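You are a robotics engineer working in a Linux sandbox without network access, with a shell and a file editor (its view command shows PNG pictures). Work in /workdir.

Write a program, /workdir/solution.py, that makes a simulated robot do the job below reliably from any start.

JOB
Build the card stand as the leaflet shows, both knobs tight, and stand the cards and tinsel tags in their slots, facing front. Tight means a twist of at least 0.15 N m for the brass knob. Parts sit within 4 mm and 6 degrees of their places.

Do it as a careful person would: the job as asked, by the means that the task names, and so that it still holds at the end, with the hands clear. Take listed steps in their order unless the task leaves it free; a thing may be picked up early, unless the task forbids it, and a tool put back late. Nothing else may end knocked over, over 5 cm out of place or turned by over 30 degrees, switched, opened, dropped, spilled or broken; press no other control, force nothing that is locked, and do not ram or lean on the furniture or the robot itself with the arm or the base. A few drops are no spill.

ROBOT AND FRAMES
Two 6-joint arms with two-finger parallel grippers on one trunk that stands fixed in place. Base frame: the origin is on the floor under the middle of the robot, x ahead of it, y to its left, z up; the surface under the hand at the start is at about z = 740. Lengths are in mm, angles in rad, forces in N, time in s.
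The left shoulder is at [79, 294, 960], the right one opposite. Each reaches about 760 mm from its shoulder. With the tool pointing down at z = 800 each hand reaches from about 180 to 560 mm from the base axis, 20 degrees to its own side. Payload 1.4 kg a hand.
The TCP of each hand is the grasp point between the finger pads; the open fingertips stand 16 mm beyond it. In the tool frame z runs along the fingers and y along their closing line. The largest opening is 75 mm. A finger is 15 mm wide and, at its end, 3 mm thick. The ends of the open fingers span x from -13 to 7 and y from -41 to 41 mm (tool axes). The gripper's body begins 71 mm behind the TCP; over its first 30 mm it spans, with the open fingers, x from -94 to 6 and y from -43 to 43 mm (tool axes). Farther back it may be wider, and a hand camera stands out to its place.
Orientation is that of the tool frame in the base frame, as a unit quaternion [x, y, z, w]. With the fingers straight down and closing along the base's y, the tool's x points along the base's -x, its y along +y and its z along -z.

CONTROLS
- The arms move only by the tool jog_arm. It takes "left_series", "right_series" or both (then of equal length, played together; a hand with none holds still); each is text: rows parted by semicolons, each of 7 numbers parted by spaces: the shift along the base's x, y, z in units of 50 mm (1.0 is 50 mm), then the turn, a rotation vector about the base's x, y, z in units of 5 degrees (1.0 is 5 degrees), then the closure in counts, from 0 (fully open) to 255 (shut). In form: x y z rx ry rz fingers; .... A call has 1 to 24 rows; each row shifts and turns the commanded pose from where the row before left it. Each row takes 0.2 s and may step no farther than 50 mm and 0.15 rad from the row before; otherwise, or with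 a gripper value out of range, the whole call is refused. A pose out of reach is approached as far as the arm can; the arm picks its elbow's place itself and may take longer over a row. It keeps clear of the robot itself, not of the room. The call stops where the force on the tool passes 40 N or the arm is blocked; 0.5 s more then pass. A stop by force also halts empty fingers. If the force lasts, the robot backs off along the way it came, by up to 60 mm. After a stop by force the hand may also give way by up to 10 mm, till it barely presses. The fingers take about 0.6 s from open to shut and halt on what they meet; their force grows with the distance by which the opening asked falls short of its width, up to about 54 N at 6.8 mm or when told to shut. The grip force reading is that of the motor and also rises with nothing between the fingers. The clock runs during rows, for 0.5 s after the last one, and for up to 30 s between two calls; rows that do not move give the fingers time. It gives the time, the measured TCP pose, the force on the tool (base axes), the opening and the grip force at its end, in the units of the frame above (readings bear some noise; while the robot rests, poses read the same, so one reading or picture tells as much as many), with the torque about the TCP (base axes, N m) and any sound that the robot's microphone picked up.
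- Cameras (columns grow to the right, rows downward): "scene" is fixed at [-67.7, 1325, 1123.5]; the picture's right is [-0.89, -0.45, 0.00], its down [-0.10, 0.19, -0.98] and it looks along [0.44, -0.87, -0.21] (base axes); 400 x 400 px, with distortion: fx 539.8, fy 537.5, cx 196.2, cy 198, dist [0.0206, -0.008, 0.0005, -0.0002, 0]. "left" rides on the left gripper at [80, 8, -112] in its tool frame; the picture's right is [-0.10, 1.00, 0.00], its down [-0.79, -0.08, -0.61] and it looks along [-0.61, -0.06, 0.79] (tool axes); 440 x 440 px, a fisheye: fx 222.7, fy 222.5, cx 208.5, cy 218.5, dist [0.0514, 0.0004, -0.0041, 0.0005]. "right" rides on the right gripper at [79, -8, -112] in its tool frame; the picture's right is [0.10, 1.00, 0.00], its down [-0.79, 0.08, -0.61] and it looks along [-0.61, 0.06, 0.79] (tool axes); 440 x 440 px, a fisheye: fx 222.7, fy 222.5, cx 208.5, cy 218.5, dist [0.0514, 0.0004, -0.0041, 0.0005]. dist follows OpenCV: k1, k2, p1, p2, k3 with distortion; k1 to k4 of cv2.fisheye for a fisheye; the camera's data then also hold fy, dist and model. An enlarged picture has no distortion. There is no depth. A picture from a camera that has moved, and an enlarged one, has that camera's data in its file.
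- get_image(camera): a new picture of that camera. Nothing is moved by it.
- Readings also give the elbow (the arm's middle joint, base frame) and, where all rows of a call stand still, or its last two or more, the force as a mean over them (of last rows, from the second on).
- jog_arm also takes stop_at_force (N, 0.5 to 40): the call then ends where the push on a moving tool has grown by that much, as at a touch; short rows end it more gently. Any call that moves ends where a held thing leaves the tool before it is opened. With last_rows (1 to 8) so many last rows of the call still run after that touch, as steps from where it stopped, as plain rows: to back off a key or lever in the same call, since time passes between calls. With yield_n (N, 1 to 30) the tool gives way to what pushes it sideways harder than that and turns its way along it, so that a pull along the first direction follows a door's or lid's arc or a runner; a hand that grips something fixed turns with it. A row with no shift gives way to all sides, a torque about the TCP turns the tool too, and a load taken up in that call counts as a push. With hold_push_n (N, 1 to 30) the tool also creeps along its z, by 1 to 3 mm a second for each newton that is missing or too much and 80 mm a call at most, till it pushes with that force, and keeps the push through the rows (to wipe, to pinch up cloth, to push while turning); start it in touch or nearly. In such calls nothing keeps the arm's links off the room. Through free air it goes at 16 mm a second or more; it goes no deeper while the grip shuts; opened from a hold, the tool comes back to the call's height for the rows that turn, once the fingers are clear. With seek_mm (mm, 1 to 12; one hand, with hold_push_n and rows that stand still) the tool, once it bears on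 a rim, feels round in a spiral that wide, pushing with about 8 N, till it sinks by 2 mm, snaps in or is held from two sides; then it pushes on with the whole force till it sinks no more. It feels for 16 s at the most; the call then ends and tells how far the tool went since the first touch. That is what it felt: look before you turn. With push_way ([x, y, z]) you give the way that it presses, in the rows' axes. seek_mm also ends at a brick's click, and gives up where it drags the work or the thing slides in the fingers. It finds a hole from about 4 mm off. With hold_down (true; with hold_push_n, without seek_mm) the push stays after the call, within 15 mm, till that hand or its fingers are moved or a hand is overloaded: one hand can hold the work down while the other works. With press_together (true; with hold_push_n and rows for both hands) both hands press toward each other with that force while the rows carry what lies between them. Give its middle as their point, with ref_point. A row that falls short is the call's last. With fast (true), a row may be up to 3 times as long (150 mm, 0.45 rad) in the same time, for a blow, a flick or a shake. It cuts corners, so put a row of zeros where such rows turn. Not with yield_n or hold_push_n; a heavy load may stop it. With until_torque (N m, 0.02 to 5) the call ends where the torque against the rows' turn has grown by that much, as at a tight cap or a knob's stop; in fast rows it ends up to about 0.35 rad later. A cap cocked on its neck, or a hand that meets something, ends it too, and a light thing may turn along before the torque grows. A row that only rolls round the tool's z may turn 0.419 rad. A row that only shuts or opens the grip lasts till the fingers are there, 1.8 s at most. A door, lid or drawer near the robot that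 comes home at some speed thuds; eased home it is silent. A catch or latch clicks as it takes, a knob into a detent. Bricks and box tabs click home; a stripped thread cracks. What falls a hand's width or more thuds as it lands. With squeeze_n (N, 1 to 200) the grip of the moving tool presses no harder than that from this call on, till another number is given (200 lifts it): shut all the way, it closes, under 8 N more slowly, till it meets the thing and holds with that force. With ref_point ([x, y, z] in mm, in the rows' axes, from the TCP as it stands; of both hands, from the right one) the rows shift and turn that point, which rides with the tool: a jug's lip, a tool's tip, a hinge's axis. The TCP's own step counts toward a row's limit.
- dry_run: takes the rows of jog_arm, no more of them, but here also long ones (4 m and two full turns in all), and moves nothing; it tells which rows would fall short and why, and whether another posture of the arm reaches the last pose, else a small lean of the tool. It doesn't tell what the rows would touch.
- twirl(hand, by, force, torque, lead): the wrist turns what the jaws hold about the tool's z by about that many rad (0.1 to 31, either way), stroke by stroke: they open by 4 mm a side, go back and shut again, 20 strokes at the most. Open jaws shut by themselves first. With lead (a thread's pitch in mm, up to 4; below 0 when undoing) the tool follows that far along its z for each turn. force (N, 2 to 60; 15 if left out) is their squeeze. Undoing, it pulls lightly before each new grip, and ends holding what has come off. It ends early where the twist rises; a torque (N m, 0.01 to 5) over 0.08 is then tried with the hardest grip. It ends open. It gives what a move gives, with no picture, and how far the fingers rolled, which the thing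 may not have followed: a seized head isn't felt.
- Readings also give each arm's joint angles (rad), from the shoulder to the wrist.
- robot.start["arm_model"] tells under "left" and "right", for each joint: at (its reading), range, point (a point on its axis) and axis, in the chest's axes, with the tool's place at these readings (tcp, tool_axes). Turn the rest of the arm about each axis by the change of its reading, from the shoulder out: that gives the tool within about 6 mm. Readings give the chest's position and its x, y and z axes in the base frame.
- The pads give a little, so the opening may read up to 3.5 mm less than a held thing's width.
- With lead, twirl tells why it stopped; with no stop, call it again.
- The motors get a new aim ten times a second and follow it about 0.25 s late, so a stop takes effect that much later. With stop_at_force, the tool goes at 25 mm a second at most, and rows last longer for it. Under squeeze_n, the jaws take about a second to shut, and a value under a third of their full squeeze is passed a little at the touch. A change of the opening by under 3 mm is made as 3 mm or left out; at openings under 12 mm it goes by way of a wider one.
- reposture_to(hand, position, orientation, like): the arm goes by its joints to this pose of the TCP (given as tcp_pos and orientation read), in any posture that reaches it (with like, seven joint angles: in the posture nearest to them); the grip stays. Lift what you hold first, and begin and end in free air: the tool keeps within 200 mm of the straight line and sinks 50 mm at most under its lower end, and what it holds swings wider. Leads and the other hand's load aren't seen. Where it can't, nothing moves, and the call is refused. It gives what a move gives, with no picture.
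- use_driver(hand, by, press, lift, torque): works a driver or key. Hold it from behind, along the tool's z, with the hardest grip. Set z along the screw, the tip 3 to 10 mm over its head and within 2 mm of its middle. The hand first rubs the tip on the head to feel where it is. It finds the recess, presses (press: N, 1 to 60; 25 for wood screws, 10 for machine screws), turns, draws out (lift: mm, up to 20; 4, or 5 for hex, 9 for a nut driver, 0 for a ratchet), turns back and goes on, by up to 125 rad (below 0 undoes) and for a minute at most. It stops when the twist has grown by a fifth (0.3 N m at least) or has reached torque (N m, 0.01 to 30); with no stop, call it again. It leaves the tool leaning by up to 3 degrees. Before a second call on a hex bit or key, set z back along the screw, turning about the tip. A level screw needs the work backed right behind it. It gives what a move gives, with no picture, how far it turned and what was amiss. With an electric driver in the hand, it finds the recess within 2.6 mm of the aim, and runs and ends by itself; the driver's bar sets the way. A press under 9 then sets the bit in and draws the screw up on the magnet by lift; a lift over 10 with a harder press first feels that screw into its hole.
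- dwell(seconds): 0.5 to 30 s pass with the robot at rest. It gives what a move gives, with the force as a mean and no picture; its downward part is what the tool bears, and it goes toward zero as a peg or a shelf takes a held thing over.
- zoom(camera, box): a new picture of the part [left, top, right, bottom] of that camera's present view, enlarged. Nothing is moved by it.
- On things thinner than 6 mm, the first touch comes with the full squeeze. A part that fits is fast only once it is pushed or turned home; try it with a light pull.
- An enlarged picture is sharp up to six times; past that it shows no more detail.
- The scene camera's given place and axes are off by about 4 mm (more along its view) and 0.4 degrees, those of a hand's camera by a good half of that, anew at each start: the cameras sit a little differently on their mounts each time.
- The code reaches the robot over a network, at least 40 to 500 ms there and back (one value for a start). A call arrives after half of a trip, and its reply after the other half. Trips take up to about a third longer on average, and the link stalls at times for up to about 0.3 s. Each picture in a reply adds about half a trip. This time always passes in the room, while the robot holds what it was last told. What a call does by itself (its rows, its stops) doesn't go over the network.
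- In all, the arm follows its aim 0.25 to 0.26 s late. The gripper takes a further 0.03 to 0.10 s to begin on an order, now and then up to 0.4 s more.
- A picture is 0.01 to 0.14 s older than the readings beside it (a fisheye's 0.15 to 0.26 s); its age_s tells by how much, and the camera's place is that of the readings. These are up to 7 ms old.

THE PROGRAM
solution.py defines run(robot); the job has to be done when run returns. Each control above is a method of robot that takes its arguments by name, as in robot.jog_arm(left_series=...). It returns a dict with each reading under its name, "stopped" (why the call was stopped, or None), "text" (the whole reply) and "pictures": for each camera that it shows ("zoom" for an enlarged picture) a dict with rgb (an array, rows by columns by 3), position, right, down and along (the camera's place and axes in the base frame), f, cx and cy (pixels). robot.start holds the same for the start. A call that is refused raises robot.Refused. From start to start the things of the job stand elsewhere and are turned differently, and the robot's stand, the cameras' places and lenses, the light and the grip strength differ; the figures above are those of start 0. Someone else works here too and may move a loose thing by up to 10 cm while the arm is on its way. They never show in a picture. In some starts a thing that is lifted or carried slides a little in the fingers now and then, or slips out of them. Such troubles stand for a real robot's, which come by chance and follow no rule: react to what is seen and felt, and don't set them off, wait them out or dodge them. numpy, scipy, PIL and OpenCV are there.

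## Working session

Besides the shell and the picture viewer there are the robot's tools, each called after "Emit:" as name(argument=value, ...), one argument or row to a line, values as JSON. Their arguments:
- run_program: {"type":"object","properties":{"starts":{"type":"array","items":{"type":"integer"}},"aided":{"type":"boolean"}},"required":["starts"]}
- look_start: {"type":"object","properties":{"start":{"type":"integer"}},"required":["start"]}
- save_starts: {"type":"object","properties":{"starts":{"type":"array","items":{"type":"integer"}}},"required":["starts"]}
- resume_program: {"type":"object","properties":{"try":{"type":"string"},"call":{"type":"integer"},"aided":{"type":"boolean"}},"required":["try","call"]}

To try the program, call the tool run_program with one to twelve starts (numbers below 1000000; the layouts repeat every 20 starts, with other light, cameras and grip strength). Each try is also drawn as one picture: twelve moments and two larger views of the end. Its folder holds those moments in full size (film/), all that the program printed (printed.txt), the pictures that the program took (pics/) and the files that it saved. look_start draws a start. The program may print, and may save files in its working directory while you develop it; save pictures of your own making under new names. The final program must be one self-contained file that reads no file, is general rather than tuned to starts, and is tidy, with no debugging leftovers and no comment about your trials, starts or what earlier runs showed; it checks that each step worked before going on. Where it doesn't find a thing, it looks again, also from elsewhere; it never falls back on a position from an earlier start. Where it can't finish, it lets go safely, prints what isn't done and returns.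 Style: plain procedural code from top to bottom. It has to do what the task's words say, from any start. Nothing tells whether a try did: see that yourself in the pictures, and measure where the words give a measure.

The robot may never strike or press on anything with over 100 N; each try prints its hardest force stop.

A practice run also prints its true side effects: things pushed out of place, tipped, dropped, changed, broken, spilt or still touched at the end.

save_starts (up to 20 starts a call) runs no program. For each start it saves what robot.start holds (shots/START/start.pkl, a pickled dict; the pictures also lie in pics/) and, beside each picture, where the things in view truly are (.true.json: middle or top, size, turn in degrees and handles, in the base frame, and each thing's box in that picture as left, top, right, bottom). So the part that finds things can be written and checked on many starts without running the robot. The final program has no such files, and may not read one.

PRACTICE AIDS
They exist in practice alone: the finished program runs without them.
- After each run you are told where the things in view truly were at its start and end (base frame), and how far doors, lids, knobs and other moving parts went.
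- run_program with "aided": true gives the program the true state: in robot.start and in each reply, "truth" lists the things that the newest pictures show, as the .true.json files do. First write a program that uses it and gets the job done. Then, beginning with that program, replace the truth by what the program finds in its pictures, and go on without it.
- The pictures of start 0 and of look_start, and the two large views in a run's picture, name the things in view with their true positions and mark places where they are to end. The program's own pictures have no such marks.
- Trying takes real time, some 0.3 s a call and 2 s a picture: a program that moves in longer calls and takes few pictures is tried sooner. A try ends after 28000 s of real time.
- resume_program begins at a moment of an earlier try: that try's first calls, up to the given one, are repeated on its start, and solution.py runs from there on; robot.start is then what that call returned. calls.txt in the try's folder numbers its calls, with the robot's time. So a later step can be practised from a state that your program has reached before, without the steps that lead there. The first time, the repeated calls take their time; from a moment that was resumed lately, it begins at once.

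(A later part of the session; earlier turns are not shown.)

View /workdir/pics/a.png

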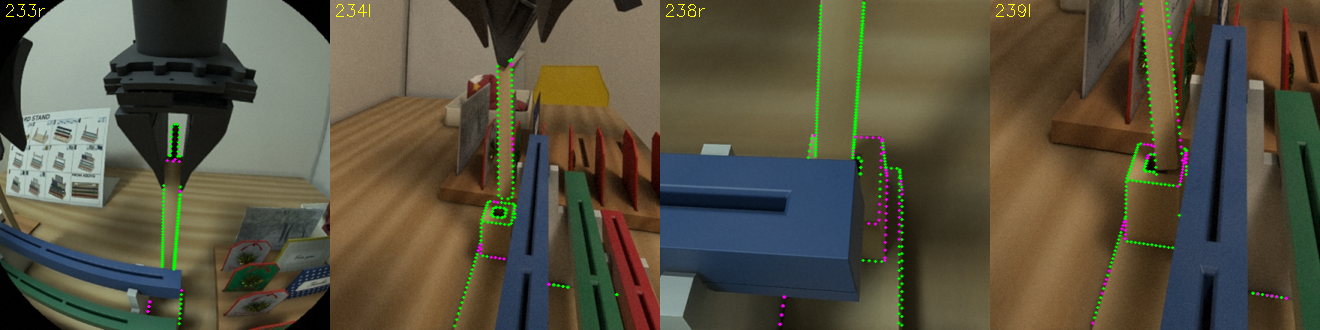

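```bash
cd /workdir/dev; wc -l p[1-9]_*.py harness.py; cat p8_job.py
```

```text
   154 p1_math.py
   307 p2_vision.py
    99 p3_models.py
   178 p4_world.py
   280 p5_motion.py
   323 p6_look.py
   271 p7_grips.py
   559 p8_job.py
    47 p9_run.py
   104 harness.py
  2322 total


# ---------------------------------------------------------------- taking hold and letting go

def look(camera, names, points):
    """Measures these things in one picture. Gives their fits."""
    pic = take_picture(camera, points)
    return [measure(camera, pic, name) for name in names]


def pinch(hand, goal, back, width, within=2):
    """Brings the open hand, which stands off from a pose, to that pose and shuts it on something so wide.
    Gives how far from the pose it was."""
    settle(hand, goal @ back, PAD, goal[:3, 2], (6,) * 3, 2)
    settle(hand, goal, PAD, goal[:3, 2], (within,) * 3, 3, straight(hand, goal, goal @ back))
    off = pose_step(inv(goal) @ pose_of(hand))
    if np.linalg.norm(off[:3]) > 6:
        raise Trouble("the %s hand does not get to its grip" % hand)
    set_opening(hand, 0)
    if not width - 4.5 < now.reply[hand + "_width"] < width + 4:
        raise Trouble("the %s hand did not shut on what it should" % hand)
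    return off


def release(hand, opening, back):
    """Takes the strain off the arm, opens the fingers and draws the hand back."""
    send({hand: aims_along(hand, [joints_now(hand)])[-1:]})
    set_opening(hand, opening)
    follow(hand, straight(hand, pose_of(hand) @ back), 0.4)


def close_on(hand, name, grip, askew=0):
    arm, opening = now.arms[hand], now.arms[hand].opening
    try:
        off = pinch(hand, pose_of(name) @ turn_z(askew) @ grip.pose, grip.back, grip.width)
    except Trouble:
        release(hand, opening, grip.back)
        raise
    held = grip.pose @ step_pose(off * (1, 0, 1, 0, 1, 0))
    turn = adjoint(held @ PAD)
    doubt = np.diag(np.linalg.solve(turn, np.linalg.solve(turn, relation(name, hand)[2]).T)) * (2, 0, 2, 0, 2, 0)
    put(name, hand, inv(held), turn @ (spread((1.5, 0.4, 1.5), (0.7, 1.5, 0.7)) + np.diag(doubt)) @ turn.T)
    arm.held, arm.width = name, grip.width


def pick_up(name, places):
    def seen():
        pic = take_picture(hand, corners_of(name), 30)
        if thing.parent:
            measure(hand, pic, thing.parent, whole=True)
        return measure(hand, pic, name)

    thing = now.things[name]
    if thing.parent is None:
        refind(name)
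    pick = choose_pick(name, places)
    hand, ready = pick.hand, pick.tool @ pick.grip.back
    relabel(name, pick.twin)
    now.arms[hand].opening = pick.opening
    travel(hand, joints_for(hand, ready)[0])
    fit = seen()
    if fit.weight < 3:                       # it is hidden from here
        go_and_view(hand, [name], corners_of(name), False)
        fit = seen()
        travel(hand, joints_for(hand, ready)[0])
    if not fit.good:
        raise Trouble("the %s is not where it was" % name)
    close_on(hand, name, pick.grip, pick.askew)
    follow(hand, straight(hand, shift(0, 0, 35) @ pose_of(hand)), 0.35)
    return hand


def let_go(hand, parent):
    arm, back = now.arms[hand], present_grip(hand).back
    attach(arm.held, parent)
    arm.held = None
    release(hand, arm.width + 12, back)


def hand_over(hand, grip, meeting):
    taker, name = other(hand), now.arms[hand].held
    travel(hand, meeting)
    now.arms[taker].opening = grip.width + 20
    travel(taker, joints_for(taker, pose_of(name) @ grip.pose @ grip.back)[0], alone=True)
    fits = [look(camera, [name], corners_of(name))[0] for camera in (hand, taker)]
    if not any(fit.good for fit in fits):
        raise Trouble("the %s is not seen in the hand" % name)
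    back = present_grip(hand).back
    close_on(taker, name, grip)
    now.arms[hand].held = None
    set_opening(hand, now.arms[hand].width + 16)
    follow(hand, straight(hand, pose_of(hand) @ back), 0.4)
    return taker


def set_down(hand):
    """Lays the held part on a free spot of the table, as flat as the grip allows."""
    name, (model, held), room = now.arms[hand].held, load_of(hand), fixtures(furniture=now.furniture[1:])
    rests, spots = ways_to_lie(now.things[name].kind), []
    for k in range(12000):
        x, y, yaw, tilt = now.rng.uniform((max(240, now.table_front + 20), -500, -180, -90), (560, 500, 180, 90))
        pose = shift(x, y, 0) @ turn_z(yaw) @ turn_y(tilt * (k % 4 == 0)) @ rests[now.rng.integers(len(rests))]
        low = blocks_of([(model, pose), (hand_model(40), pose @ inv(held))])[:, 6:, 2].min()
        pose = shift(0, 0, TABLE_Z + 1 - low) @ pose
        spots.append((apply(pose, (model["low"] + model["high"]) / 2)[2] - 5 * pose[2, 2] + np.hypot(x - 320, y) / 100, pose @ inv(held)))
    for _, tool in sorted(spots, key=lambda spot: spot[0]):
        (q, margin), (over, over_margin) = joints_for(hand, tool), joints_for(hand, shift(0, 0, 30) @ tool)
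        if min(margin, over_margin) > 0.1 and clearance(hand, q, 50, room, None, (model, held)) > 16:
            travel(hand, over)
            loosen(name, play_of(name))
            look(hand, [name], corners_of(name))
            settle(hand, tool, PAD, -UP, (4, 4, 2), 2, straight(hand, tool))
            let_go(hand, None)
            return loosen(name, spread(5, 5))
    raise Trouble("no free spot for the " + name)


# ---------------------------------------------------------------- sliding the base and the rack within reach

def slide(name, grips, width, slack, goals, lift=0):
    """Takes a thing that stands on the table in these grips ({hand: the tool's pose in it}) and slides it to each goal,
    raising the held end a little (mm)."""
    back = shift(0, 0, -40)
    for hand, grip in grips.items():
        now.arms[hand].opening = width + slack
        travel(hand, joints_for(hand, pose_of(name) @ grip @ back)[0], alone=len(grips) > 1 and hand == HANDS[1])
        if not measure(hand, take_picture(hand), name, whole=True).good:
            raise Trouble("the %s is not where it was" % name)
    start = pose_of(name)
    try:
        for hand, grip in grips.items():
            pinch(hand, start @ grip, back, width, slack / 5)
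        for goal in goals:
            step, push = pose_step(inv(start) @ goal), 3.5 * unit((goal - start)[:3, 3]) + 0.7 * lift * UP
            poses = [shift(0, 0, lift) @ start @ step_pose(step * part) for part in np.linspace(0, 1, 3 + int(np.linalg.norm(step[:3]) / 6))[1:]]
            lags = {hand: np.zeros(3) for hand in grips}
            for _ in range(4):
                aims = {hand: [] for hand in grips}
                for (hand, grip), T in product(grips.items(), poses):
                    q = joints_for(hand, T @ grip)[0]
                    aims[hand].append(aim_at(hand, q, give(hand, q, (T @ grip @ PAD)[:3, 3], lags[hand], push)))
                if send(aims):
                    raise Trouble("the %s does not slide" % name)
                short = {hand: ((poses[-1] @ grip - pose_of(hand)) @ PAD)[:3, 3] * (1, 1, lift > 0) for hand, grip in grips.items()}
                say("     short", short, now.reply[hand + "_width"])
                if max(map(np.linalg.norm, short.values())) < 5:
                    break
                lags, poses = {hand: lags[hand] + np.clip(short[hand], -20, 20) for hand in grips}, poses[-1:] * 3
            start = goal
    finally:
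        for hand in grips:
            release(hand, width + slack, back)
        put(name, None, start, spread((8, 8, 2), (0.3, 0.3, 2)))
    refind(name)


def draw_base():
    """Slides the base toward the robot by its two sockets, so that the hands reach the top bar. The post tray
    in front of it is moved along only where that is needed, and by 3 cm at the most."""
    base = pose_of("base")
    touch = apply(pose_of("post tray"), [(41, -162, 0), (41, 106, 0)])[:, 0] + 85
    x = max(455, min(touch.max() + 16, 480), touch.mean() - 16)
    if x > base[0, 3] - 12:
        return
    grips = {hand: shift(65, 148 * SIDE[hand], 44) @ tool_pose((0, 0, 0), 0, 45) @ inv(PAD) for hand in HANDS}
    stops = [x - 16, x] if x < touch.max() + 10 else [x]
    turn = turn_z(np.interp(x, (475, 500), (0, 4)) * np.sign(-10 - base[1, 3]))      # this eases the wrist at the top bar
    slide("base", grips, 32, 26, [shift(stop, base[1, 3], base[2, 3]) @ turn for stop in stops])
    if len(stops) > 1:
        refind("post tray")


def slide_rack(goal, lift=0):
    """Slides the rack by the wall between the two slots that held the sides."""
    if np.linalg.norm((goal - pose_of("rack"))[:2, 3]) > 15:
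        slide("rack", {"right": shift(40, 38, 19) @ tool_pose((0, 0, 0), -90) @ inv(PAD)}, 70, 5, [goal], lift)


# ---------------------------------------------------------------- setting a part into its seat

def glide(hand, step, pivot, poses, sweep, push=(0, 0, 0), twist=0.0, period=6):
    """Leads a pose that rides on the held part through these poses over its seat, pushing (N), while the wrist
    sweeps it to and fro in turning directions (mm across and along) and twists it (N mm)."""
    seat, tool, path, extras = seat_of(step) @ step.aside, inv(now.things[step.name].pose @ pivot), [], []
    for k, pose in enumerate(poses):
        phase, fade = 2 * np.pi * (k + 1) / period, min(1, (len(poses) - 1 - k) / 3)
        way = np.array([np.sin(phase), np.sin(0.75 * phase), 0]) * (*sweep, 0) * fade
        force = step.push + (push - step.push) * min(1, (k + 1) / 4)
        path.append(joints_for(hand, seat @ pose @ tool)[0])
        extras.append(give(hand, path[-1], (seat @ pose)[:3, 3], seat[:3, :3] @ way, seat[:3, :3] @ force, twist * np.sin(0.6 * phase) * fade))
    step.push = np.array(push)
    creep(hand, path, extras)
    say("     glide ", pretty(pose_step(inv(seat_of(step)) @ pose_of(step.name) @ pivot)), np.array(end_heights(step)), now.reply[hand + "_contact_force"])


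def ramp(start, end, count):
    """Poses from one (y, z, tilt) to another."""
    return [shift(0, y, z) @ turn_x(tilt) for y, z, tilt in np.linspace(start, end, count + 1)[1:]]


def lower(hand, step, top, bottom, rows, sweep, **options):
    """Lowers the upright part between two heights over its seat. Gives the height of its higher end."""
    glide(hand, step, np.eye(4), ramp((0, top, 0), (0, bottom, 0), rows), sweep, **options)
    return end_heights(step).max()


def end_offsets(step):
    """How far the two ends of a part's foot are from their places."""
    return apply(inv(seat_of(step)) @ pose_of(step.name), ends_of(step.name)) - ends_of(step.name)


def end_heights(step):
    return end_offsets(step)[:, 2]


def is_seated(step, height=2.8):
    off = off_seat(step)
    say("   seated?", step.name, pretty(off), end_heights(step))
    return np.all(np.abs(end_offsets(step)) < (4, 6, height)) and np.linalg.norm(off[3:]) < 6 * DEG


def hover(hand, step, pivot, pose, recheck, within):
    """Brings a pose that rides on the held part to rest at a pose over its seat, by the cameras if recheck is given."""
    def goal():
        point = now.things[step.name].pose @ pivot
        return seat_of(step) @ step.aside @ pose @ inv(point), point

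    step.push = np.zeros(3)
    if recheck:
        settle(hand, *goal(), -UP, (4, 4, 3), 2)
        recheck()
    if np.any(np.abs(miss(hand, *goal())[:3]) > within) or np.linalg.norm(miss(hand, *goal())[3:]) > 0.6 * DEG:
        settle(hand, *goal(), -UP, within, 3)


def slot_in(hand, step, recheck):
    """Dips one corner of a flat part into its slot, slides it to the slot's end, and rights the part."""
    half, rim = MODELS[now.things[step.name].kind]["high"][1], step.depth
    end = np.sign(apply(inv(seat_of(step)), arm_chain(hand, joints_now(hand))[1][4])[1])
    corner, tilt, inset, wall = shift(0, end * half, 0), -end * min(4.5, np.degrees(5 / half)), end * (half - 4), end * (half + 1.5)
    hover(hand, step, corner, shift(0, inset, rim + 4) @ turn_x(tilt), recheck, (1.2, 2, 1.5))
    glide(hand, step, corner, ramp((inset, rim + 3, tilt), (inset, rim - 7.5, tilt), 23), (5, 1))
    if end_heights(step).min() > rim - 2.5:
        return False
    for push, deep in ((0.7, rim - 8.5), (1.5, rim - 9.5)):
        poses = ramp((inset, deep + 1, tilt), (wall, deep, tilt), 6) + ramp((wall, deep, tilt), (wall, deep, 0), 12)
        glide(hand, step, corner, poses, (2.5, 1), (0, end * push, 0), period=4)
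        if end_heights(step).max() < rim - 2.5:
            lower(hand, step, deep, -1.5, 8, (2.5, 2), period=4)
            return True
        if end * off_seat(step)[1] > 5:
            break
    return False


def lay_in(hand, step, recheck):
    """Lowers a rail into the notches of the sides, feeling to and fro for them."""
    rim = step.depth
    hover(hand, step, np.eye(4), shift(0, 0, rim + 4), recheck, (1, 0.9, 2.5))
    glide(hand, step, np.eye(4), ramp((0, rim + 3, 0), (0, 10, 0), 6) + ramp((0, 10, 0), (0, 1, 0), 18), (4.5, 1), twist=90)
    return end_heights(step).max() < 7.5 and lower(hand, step, 1, -3, 12, (2.5, 5), period=4) < 3.5


def stand_in(hand, step, recheck):
    """Dips one corner of a post into its socket, presses it into the socket's corner, and rights the post.
    The corner is one away from the wrist: only that way can a slanted hand push without lifting the foot."""
    rim, tool, room = step.depth, inv(now.things[step.name].pose), fixtures()
    wrist = unit(apply(inv(seat_of(step)), arm_chain(hand, joints_now(hand))[1][4]))[:2]

    def lean(way, part=1.0):
        return turn_x(-8 * part * way[1]) @ turn_y(8 * part * way[0])

    def merit(way):
        q, margin = joints_for(hand, seat_of(step) @ shift(0, 0, rim) @ lean(way) @ tool)
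        return min(100 * margin, 2 * clearance(hand, q, 14, room), 10) - 5 * way @ wrist + now.rng.random()

    def poses(start, end, count):
        return [shift(*way * out, z) @ lean(way, part) for out, z, part in np.linspace(start, end, count + 1)[1:]]

    way = max(np.array(list(product((-1, 1), (-1, 1)))), key=merit)
    corner = shift(*7 * way, 0)
    hover(hand, step, corner, shift(*2.5 * way, rim + 3) @ lean(way), recheck, (1.2, 1.2, 2))
    glide(hand, step, corner, poses((2, rim + 2, 1), (1.5, rim - 3.5, 1), 8), (0, 0), (0, 0, -0.3))
    glide(hand, step, corner, poses((2, rim - 3.5, 1), (8, rim - 6, 1), 12), (2, 2), (*0.65 * way, -1.2), period=4)
    if np.abs(end_offsets(step).mean(0)[:2]).max() > 7:
        return False
    glide(hand, step, corner, poses((8, rim - 6, 1), (7, rim - 13, -0.1), 18), (1.5, 1.5), (*0.45 * way, -1.2), 40, 4)
    if end_heights(step).max() > rim - 7.5 or np.abs(end_offsets(step).mean(0)[:2]).max() > 8:
        return False
    lower(hand, step, rim - 13, -1.5, 12, (1.5, 1.5), period=4)
    return True


def thread_on(hand, step, recheck):
    """Lowers the bar over both studs. These sway too freely to be felt for."""
    rim = step.depth
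    hover(hand, step, np.eye(4), shift(0, 0, rim + 3), recheck, (0.8, 0.8, 2))
    return (lower(hand, step, rim + 2, rim - 5, 8, (0, 0)) < rim - 2 and lower(hand, step, rim - 5, rim - 11, 10, (2, 2)) < rim - 8
            and lower(hand, step, rim - 11, -1.5, 14, (1.5, 1.5), period=4) < 8)


def come_over(hand, step):
    """Brings the held part over its seat and measures both, with the other hand's camera from as many places as it takes.
    Gives a function that measures them again."""
    name, watcher = step.name, other(hand)
    thing, supports = now.things[name], [n for n, _ in step.supports]
    travel(hand, joints_for(hand, seat_of(step) @ shift(0, 0, step.depth + 22) @ inv(thing.pose))[0])
    half, top = MODELS[thing.kind]["high"][1:]
    wide, near = (apply(seat_of(step), list(product((-15, 15), (-half - 12, half + 12), (-10, step.depth + 25 + up))))
                  for up in (top, min(top, 50)))
    landmarks, turns = (["bar"] + supports, (20, -35, -90)) if thing.kind == "knob" else (supports, (0,))
    busy = [seat_of(step) @ turn_z(angle) @ inv(thing.pose) @ shift(0, 0, -back) for angle in turns for back in (0, 45)]

    def recheck(points=near):
        fits = np.array([[fit.good for fit in look(camera, landmarks + [name], points)] for camera in (hand, watcher)])
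        if not fits[:, -1].any():
            raise Trouble("the %s is not seen" % name)
        if not fits[:, :-1].any():
            raise Trouble("the place for the %s is not seen" % name)

    go_and_view(watcher, [name] + landmarks, wide, busy=busy)
    recheck(wide)
    for _ in range(2):
        say("   doubt", doubt_about([name] + landmarks))
        if doubt_about([name] + landmarks) > 0.8:
            go_and_view(watcher, [name] + landmarks, near, busy=busy)
            look(watcher, landmarks + [name], near)
    say("   doubt", doubt_about([name] + landmarks))
    return recheck


def spiral(k):
    """The k-th of some small shifts that spread evenly round the origin."""
    return turn_z(137.5 * k) @ shift(0.55 * np.sqrt(k), 0, 0) @ turn_z(-137.5 * k)


def insert(hand, step):
    name, kind = step.name, now.things[step.name].kind
    recheck = come_over(hand, step)
    way_in = lay_in if kind.endswith("rail") else {"post": stand_in, "bar": thread_on}.get(kind, slot_in)
    for attempt in range(7):
        step.aside = spiral(attempt)
        down = way_in(hand, step, recheck if attempt % 2 == 0 else None)
        loosen(name, play_of(name) / 4)
        if down:
            recheck()
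            if is_seated(step, step.depth / 2):
                break
        lower(hand, step, end_heights(step).min(), step.depth + 12, 12, (2, 2), period=4)
    else:
        raise Trouble("the %s does not go in" % name)
    let_go(hand, step.supports[0][0] if len(step.supports) == 1 else "base")
    loosen(name, play_of(name))
    inspect(step, other(hand))


def inspect(step, hand):
    """Makes sure by this hand's camera, or else from other places, that a part sits in its seat, and takes that in."""
    name, supports = step.name, [n for n, _ in step.supports]
    tilt = (0.3, 0.3, 2) if now.things[name].kind == "post" else (0.2 if len(supports) > 1 else 1.5, 3, 2)
    for attempt in range(3):
        if attempt:
            go_and_view(hand, [name] + supports, corners_of(name), False)
        if look(hand, supports + [name], corners_of(name))[-1].good and is_seated(step):
            return correct(relation(name, now.things[name].parent)[1], -off_seat(step), np.linalg.inv(spread((0.7, 0.7, 0.3), tilt)))
        loosen(name, play_of(name))
    raise Trouble("the %s does not sit right" % name)


# ---------------------------------------------------------------- screwing a knob on
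# The top bar is too high for a hand that points straight down, so the slanted hand circles round the stud.

LEAST_TWIST, FIRM_TWIST = 0.3, 0.42       # as read, with about 0.08 N m of the joints' friction


def round_stud(step, grip, angle, height):
    """The tool's pose in a grip on a knob that is turned so far and stands so high over its seat."""
    return seat_of(step) @ shift(0, 0, height) @ turn_z(angle) @ grip


def stroke_range(hand, step, grip):
    """The angles between which the hand can circle."""
    room, ends = fixtures([step.name, "bar", step.supports[0][0]]), []
    for way in (5, -5):
        angle = 0
        while abs(angle) < 90:
            q, margin = joints_for(hand, round_stud(step, grip, angle + way, 0))
            if min(margin, joints_for(hand, round_stud(step, grip, angle + way, step.depth))[1]) < 0.1 or clearance(hand, q, 44, room) < 8:
                break
            angle += way
        ends.append(angle)
    return ends


def circle(hand, step, grip, start, end, height, push=0.0):
    """Takes the hand round the stud, pressing down (N). Gives the twist that it then bears against a clockwise turn (N m)."""
    parts = np.interp(np.linspace(0, 1, 3 + int(abs(end - start) / 8))[1:], (0, 0.1, 0.85, 1), (0, 0.06, 0.92, 1))
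    path = [joints_for(hand, round_stud(step, grip, start + part * (end - start), height))[0] for part in parts]
    creep(hand, path, [give(hand, q, seat_of(step)[:3, 3] + 15 * UP, np.zeros(3), -push * UP) for q in path])
    strain = (arm_joints(hand, now.arms[hand].aim)[0] + now.arms[hand].sag - read_joints(hand)) * STIFFNESS / 1000
    T = inv(seat_of(step)) @ pose_of(hand) @ inv(grip)
    say("     circle %.0f" % end, T[:3, 3], "ang %.1f" % heading(T), "j6 %.2f" % strain[5], now.reply[hand + "_wrist_torque"][2], now.reply[hand + "_width"], now.reply["text"].split("sound")[-1][:60] if "sound" in now.reply["text"] else "")
    return now.reply[hand + "_wrist_torque"][2]


def round_knob(step):
    return apply(seat_of(step), list(product((-25, 25), (-40, 40), (-25, 45))))


def knob_gap(step):
    """How far the knob is seen to stand over the bar, which may be lifted with it. A picture tells little of
    the depth, so the knob is taken to be where the line of sight passes nearest to the stud."""
    gaps, hole = [], apply(inv(pose_of("bar")), seat_of(step)[:3, 3])[:2]
    for camera in HANDS:
        pic = take_picture(camera, round_knob(step))
        fits = [fit_thing(camera, pic, name, extra=spread((2, 2, 3), turn)) for name, turn in ((step.name, 2), ("bar", 0.8))]
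        knob, bar = (pose_of(fit.name) @ step_pose(fit.step) for fit in fits)
        off = (inv(bar) @ knob)[:3, 3] - (*hole, 20)
        sight = unit((inv(bar) @ (knob - pose_of(camera + " camera")))[:3, 3])
        if all(fit.good for fit in fits) and fits[0].weight > 5 and abs(sight[2]) < 0.8:
            gaps.append(off[2] - sight[2] * (off[:2] @ sight[:2]) / (sight[:2] @ sight[:2]))
        say("     gap", camera[0], off, sight[2].round(1), ["m%.2f w%.0f" % (fit.matched, fit.weight) for fit in fits], np.array(gaps))
    return np.mean(gaps) if gaps else np.nan


def leave_knob(hand, step, angle, height):
    """Opens the fingers, circles back to where the wrist has room, and draws the hand off."""
    send({hand: aims_along(hand, [joints_now(hand)])[-1:]}, squeeze_n=200)
    set_opening(hand, 44)
    circle(hand, step, step.grip, angle, 0, height)
    follow(hand, straight(hand, pose_of(hand) @ shift(0, 0, -45)), 0.4)


def start_thread(hand, step):
    """Sets the held knob on its stud and turns it, till a light pull shows that the thread has caught."""
    name, rim = step.name, step.depth
    recheck = come_over(hand, step)
    for attempt in range(12):
        step.aside = spiral(attempt)
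        hover(hand, step, np.eye(4), shift(0, 0, rim + 3), recheck if attempt % 2 == 0 else None, (0.6, 0.6, 2))
        lower(hand, step, rim + 2, rim - 3.5, 8, (0, 0))
        grip = inv(now.things[name].pose)
        last = stroke_range(hand, step, grip)[1]
        circle(hand, step, grip, 0, last, rim - 2, 2)
        circle(hand, step, grip, last, last, rim + 8)
        loosen(name, play_of(name) / 8)
        if knob_gap(step) < rim + 1.5:
            circle(hand, step, grip, last, last, rim - 2)
            put(name, step.supports[0][0], step.supports[0][1] @ shift(0, 0, rim - 2), spread((1, 1, 1.5), 2))
            step.hand, step.grip = hand, shift(0, 0, 14.5) @ frame(grip[:3, :3]) @ inv(PAD)
            now.arms[hand].held = None
            return leave_knob(hand, step, last, rim - 2)
        follow(hand, straight(hand, shift(0, 0, 10) @ pose_of(hand)), 0.3)
        circle(hand, step, grip, last, 0, rim + 17)
    raise Trouble("the %s does not catch the thread" % name)


def tighten(step):
    """Screws the knob down stroke by stroke in a light grip. Once it bears on the bar, the hardest grip turns it
    in short steps till the twist is well over the one asked for."""
    name, hand, grip = step.name, step.hand, step.grip
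    first, last = stroke_range(hand, step, grip)
    say("range", first, last, grip[:3, 2])
    now.arms[hand].opening, angle, twist, gap = 44, 0, 0.0, step.depth
    travel(hand, joints_for(hand, round_stud(step, grip, 0, 1) @ shift(0, 0, -45))[0])
    busy = [round_stud(step, grip, angle, 1) @ shift(0, 0, -back) for angle in np.linspace(first, last, 3) for back in (0, 45)]
    go_and_view(other(hand), [name, "bar"], round_knob(step), busy=busy)
    for camera in (other(hand), hand):
        look(camera, ["bar", name], round_knob(step))
    settle(hand, round_stud(step, grip, 0, 1), PAD, grip[:3, 2], (2, 2, 2), 3, straight(hand, round_stud(step, grip, 0, 1)))
    try:
        for stroke in range(45):
            set_opening(hand, 42)
            circle(hand, step, grip, angle, first, 1)
            angle = first
            if stroke % 3 == 0 or twist > 0.18:
                gap = np.nan_to_num(knob_gap(step), nan=gap - 0.5)
                now.things[name].pose[2, 3] = step.supports[0][1][2, 3] + np.clip(gap, 0, step.depth)
            goal, firm, twists = round_stud(step, grip, first, 1), twist > 0.18 or gap < 0.3, []
            if np.linalg.norm(miss(hand, goal, PAD)[:3]) > 2.5:
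                settle(hand, goal, PAD, -UP, (2, 2, 2), 2)
            set_opening(hand, 0, squeeze_n=200 if firm else 15)
            if now.reply[hand + "_width"] < 18:
                raise Trouble("the %s is not on its stud" % name)
            for end in np.linspace(first, last, 12 if firm else 5 if gap < 1.8 else 2)[1:]:
                twists.append(circle(hand, step, grip, angle, end, 1, 1.5))
                angle, twist = end, np.median(twists[-3:]) if firm else twists[-1]
                if (len(twists) > 2 and twist > FIRM_TWIST) if firm else twist > 0.18:
                    break
            if firm and gap < 2.5 and twist > LEAST_TWIST:
                return
        raise Trouble("the %s does not get tight" % name)
    finally:
        leave_knob(hand, step, angle, 1)


# ---------------------------------------------------------------- one step of the leaflet

def fit_part(step):
    name, thing = step.name, now.things[step.name]
    places = places_for(step, grips_of(thing.kind))
    for _ in range(6):
        hand = thing.parent if thing.parent in HANDS else pick_up(name, places)
        place, grip, meeting = choose_handover(hand, step, places)
        if place:
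            relabel(name, inv(place.twin))
            return (start_thread if thing.kind == "knob" else insert)(hand, step)
        if grip:
            hand_over(hand, grip, meeting)
        elif not is_card(name):
            set_down(hand)
    raise Trouble("no way to place the " + name)


def do_step(step):
    thing = now.things[step.name]
    if thing.kind == "knob":
        if holder_of(step.name) != "base":
            fit_part(step)
        tighten(step)
    elif holder_of(step.name) != "base" or not is_seated(step):
        fit_part(step)


def confirm(step):
    """Looks at a card once more, and puts it back if it has left its slot."""
    refind(step.name)
    do_step(step)


def take_stock(name):
    """After a trouble, finds out whether a part is still in the hand, and else where it is."""
    thing = now.things[name]
    hand = thing.parent
    if hand in HANDS:
        loosen(name, play_of(name))
        if now.reply[hand + "_width"] > now.arms[hand].width - 4.5 and look(hand, [name], corners_of(name))[0].good:
            return refind("base")
        attach(name, None)
        now.arms[hand].held = None
        middle = corners_of(name).mean(0)
        put(name, None, shift(middle[0], middle[1], TABLE_Z) @ ways_to_lie(thing.kind)[0], spread(30, 20))
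    refind(name)


def try_to(action, name, *arguments):
    """Tells whether an action on a thing worked within a few attempts."""
    for attempt in range(8):
        now.whim = 2.5 * min(attempt, 3)     # a new attempt prefers other grips
        try:
            if attempt:
                now.meetings = {hand: [] for hand in HANDS}
                take_stock(name)
            action(*arguments)
            return True
        except (Trouble, now.robot.Refused) as trouble:
            print("%s: %s" % (name, trouble))
            say("TROUBLE", name, trouble)
    return False
```

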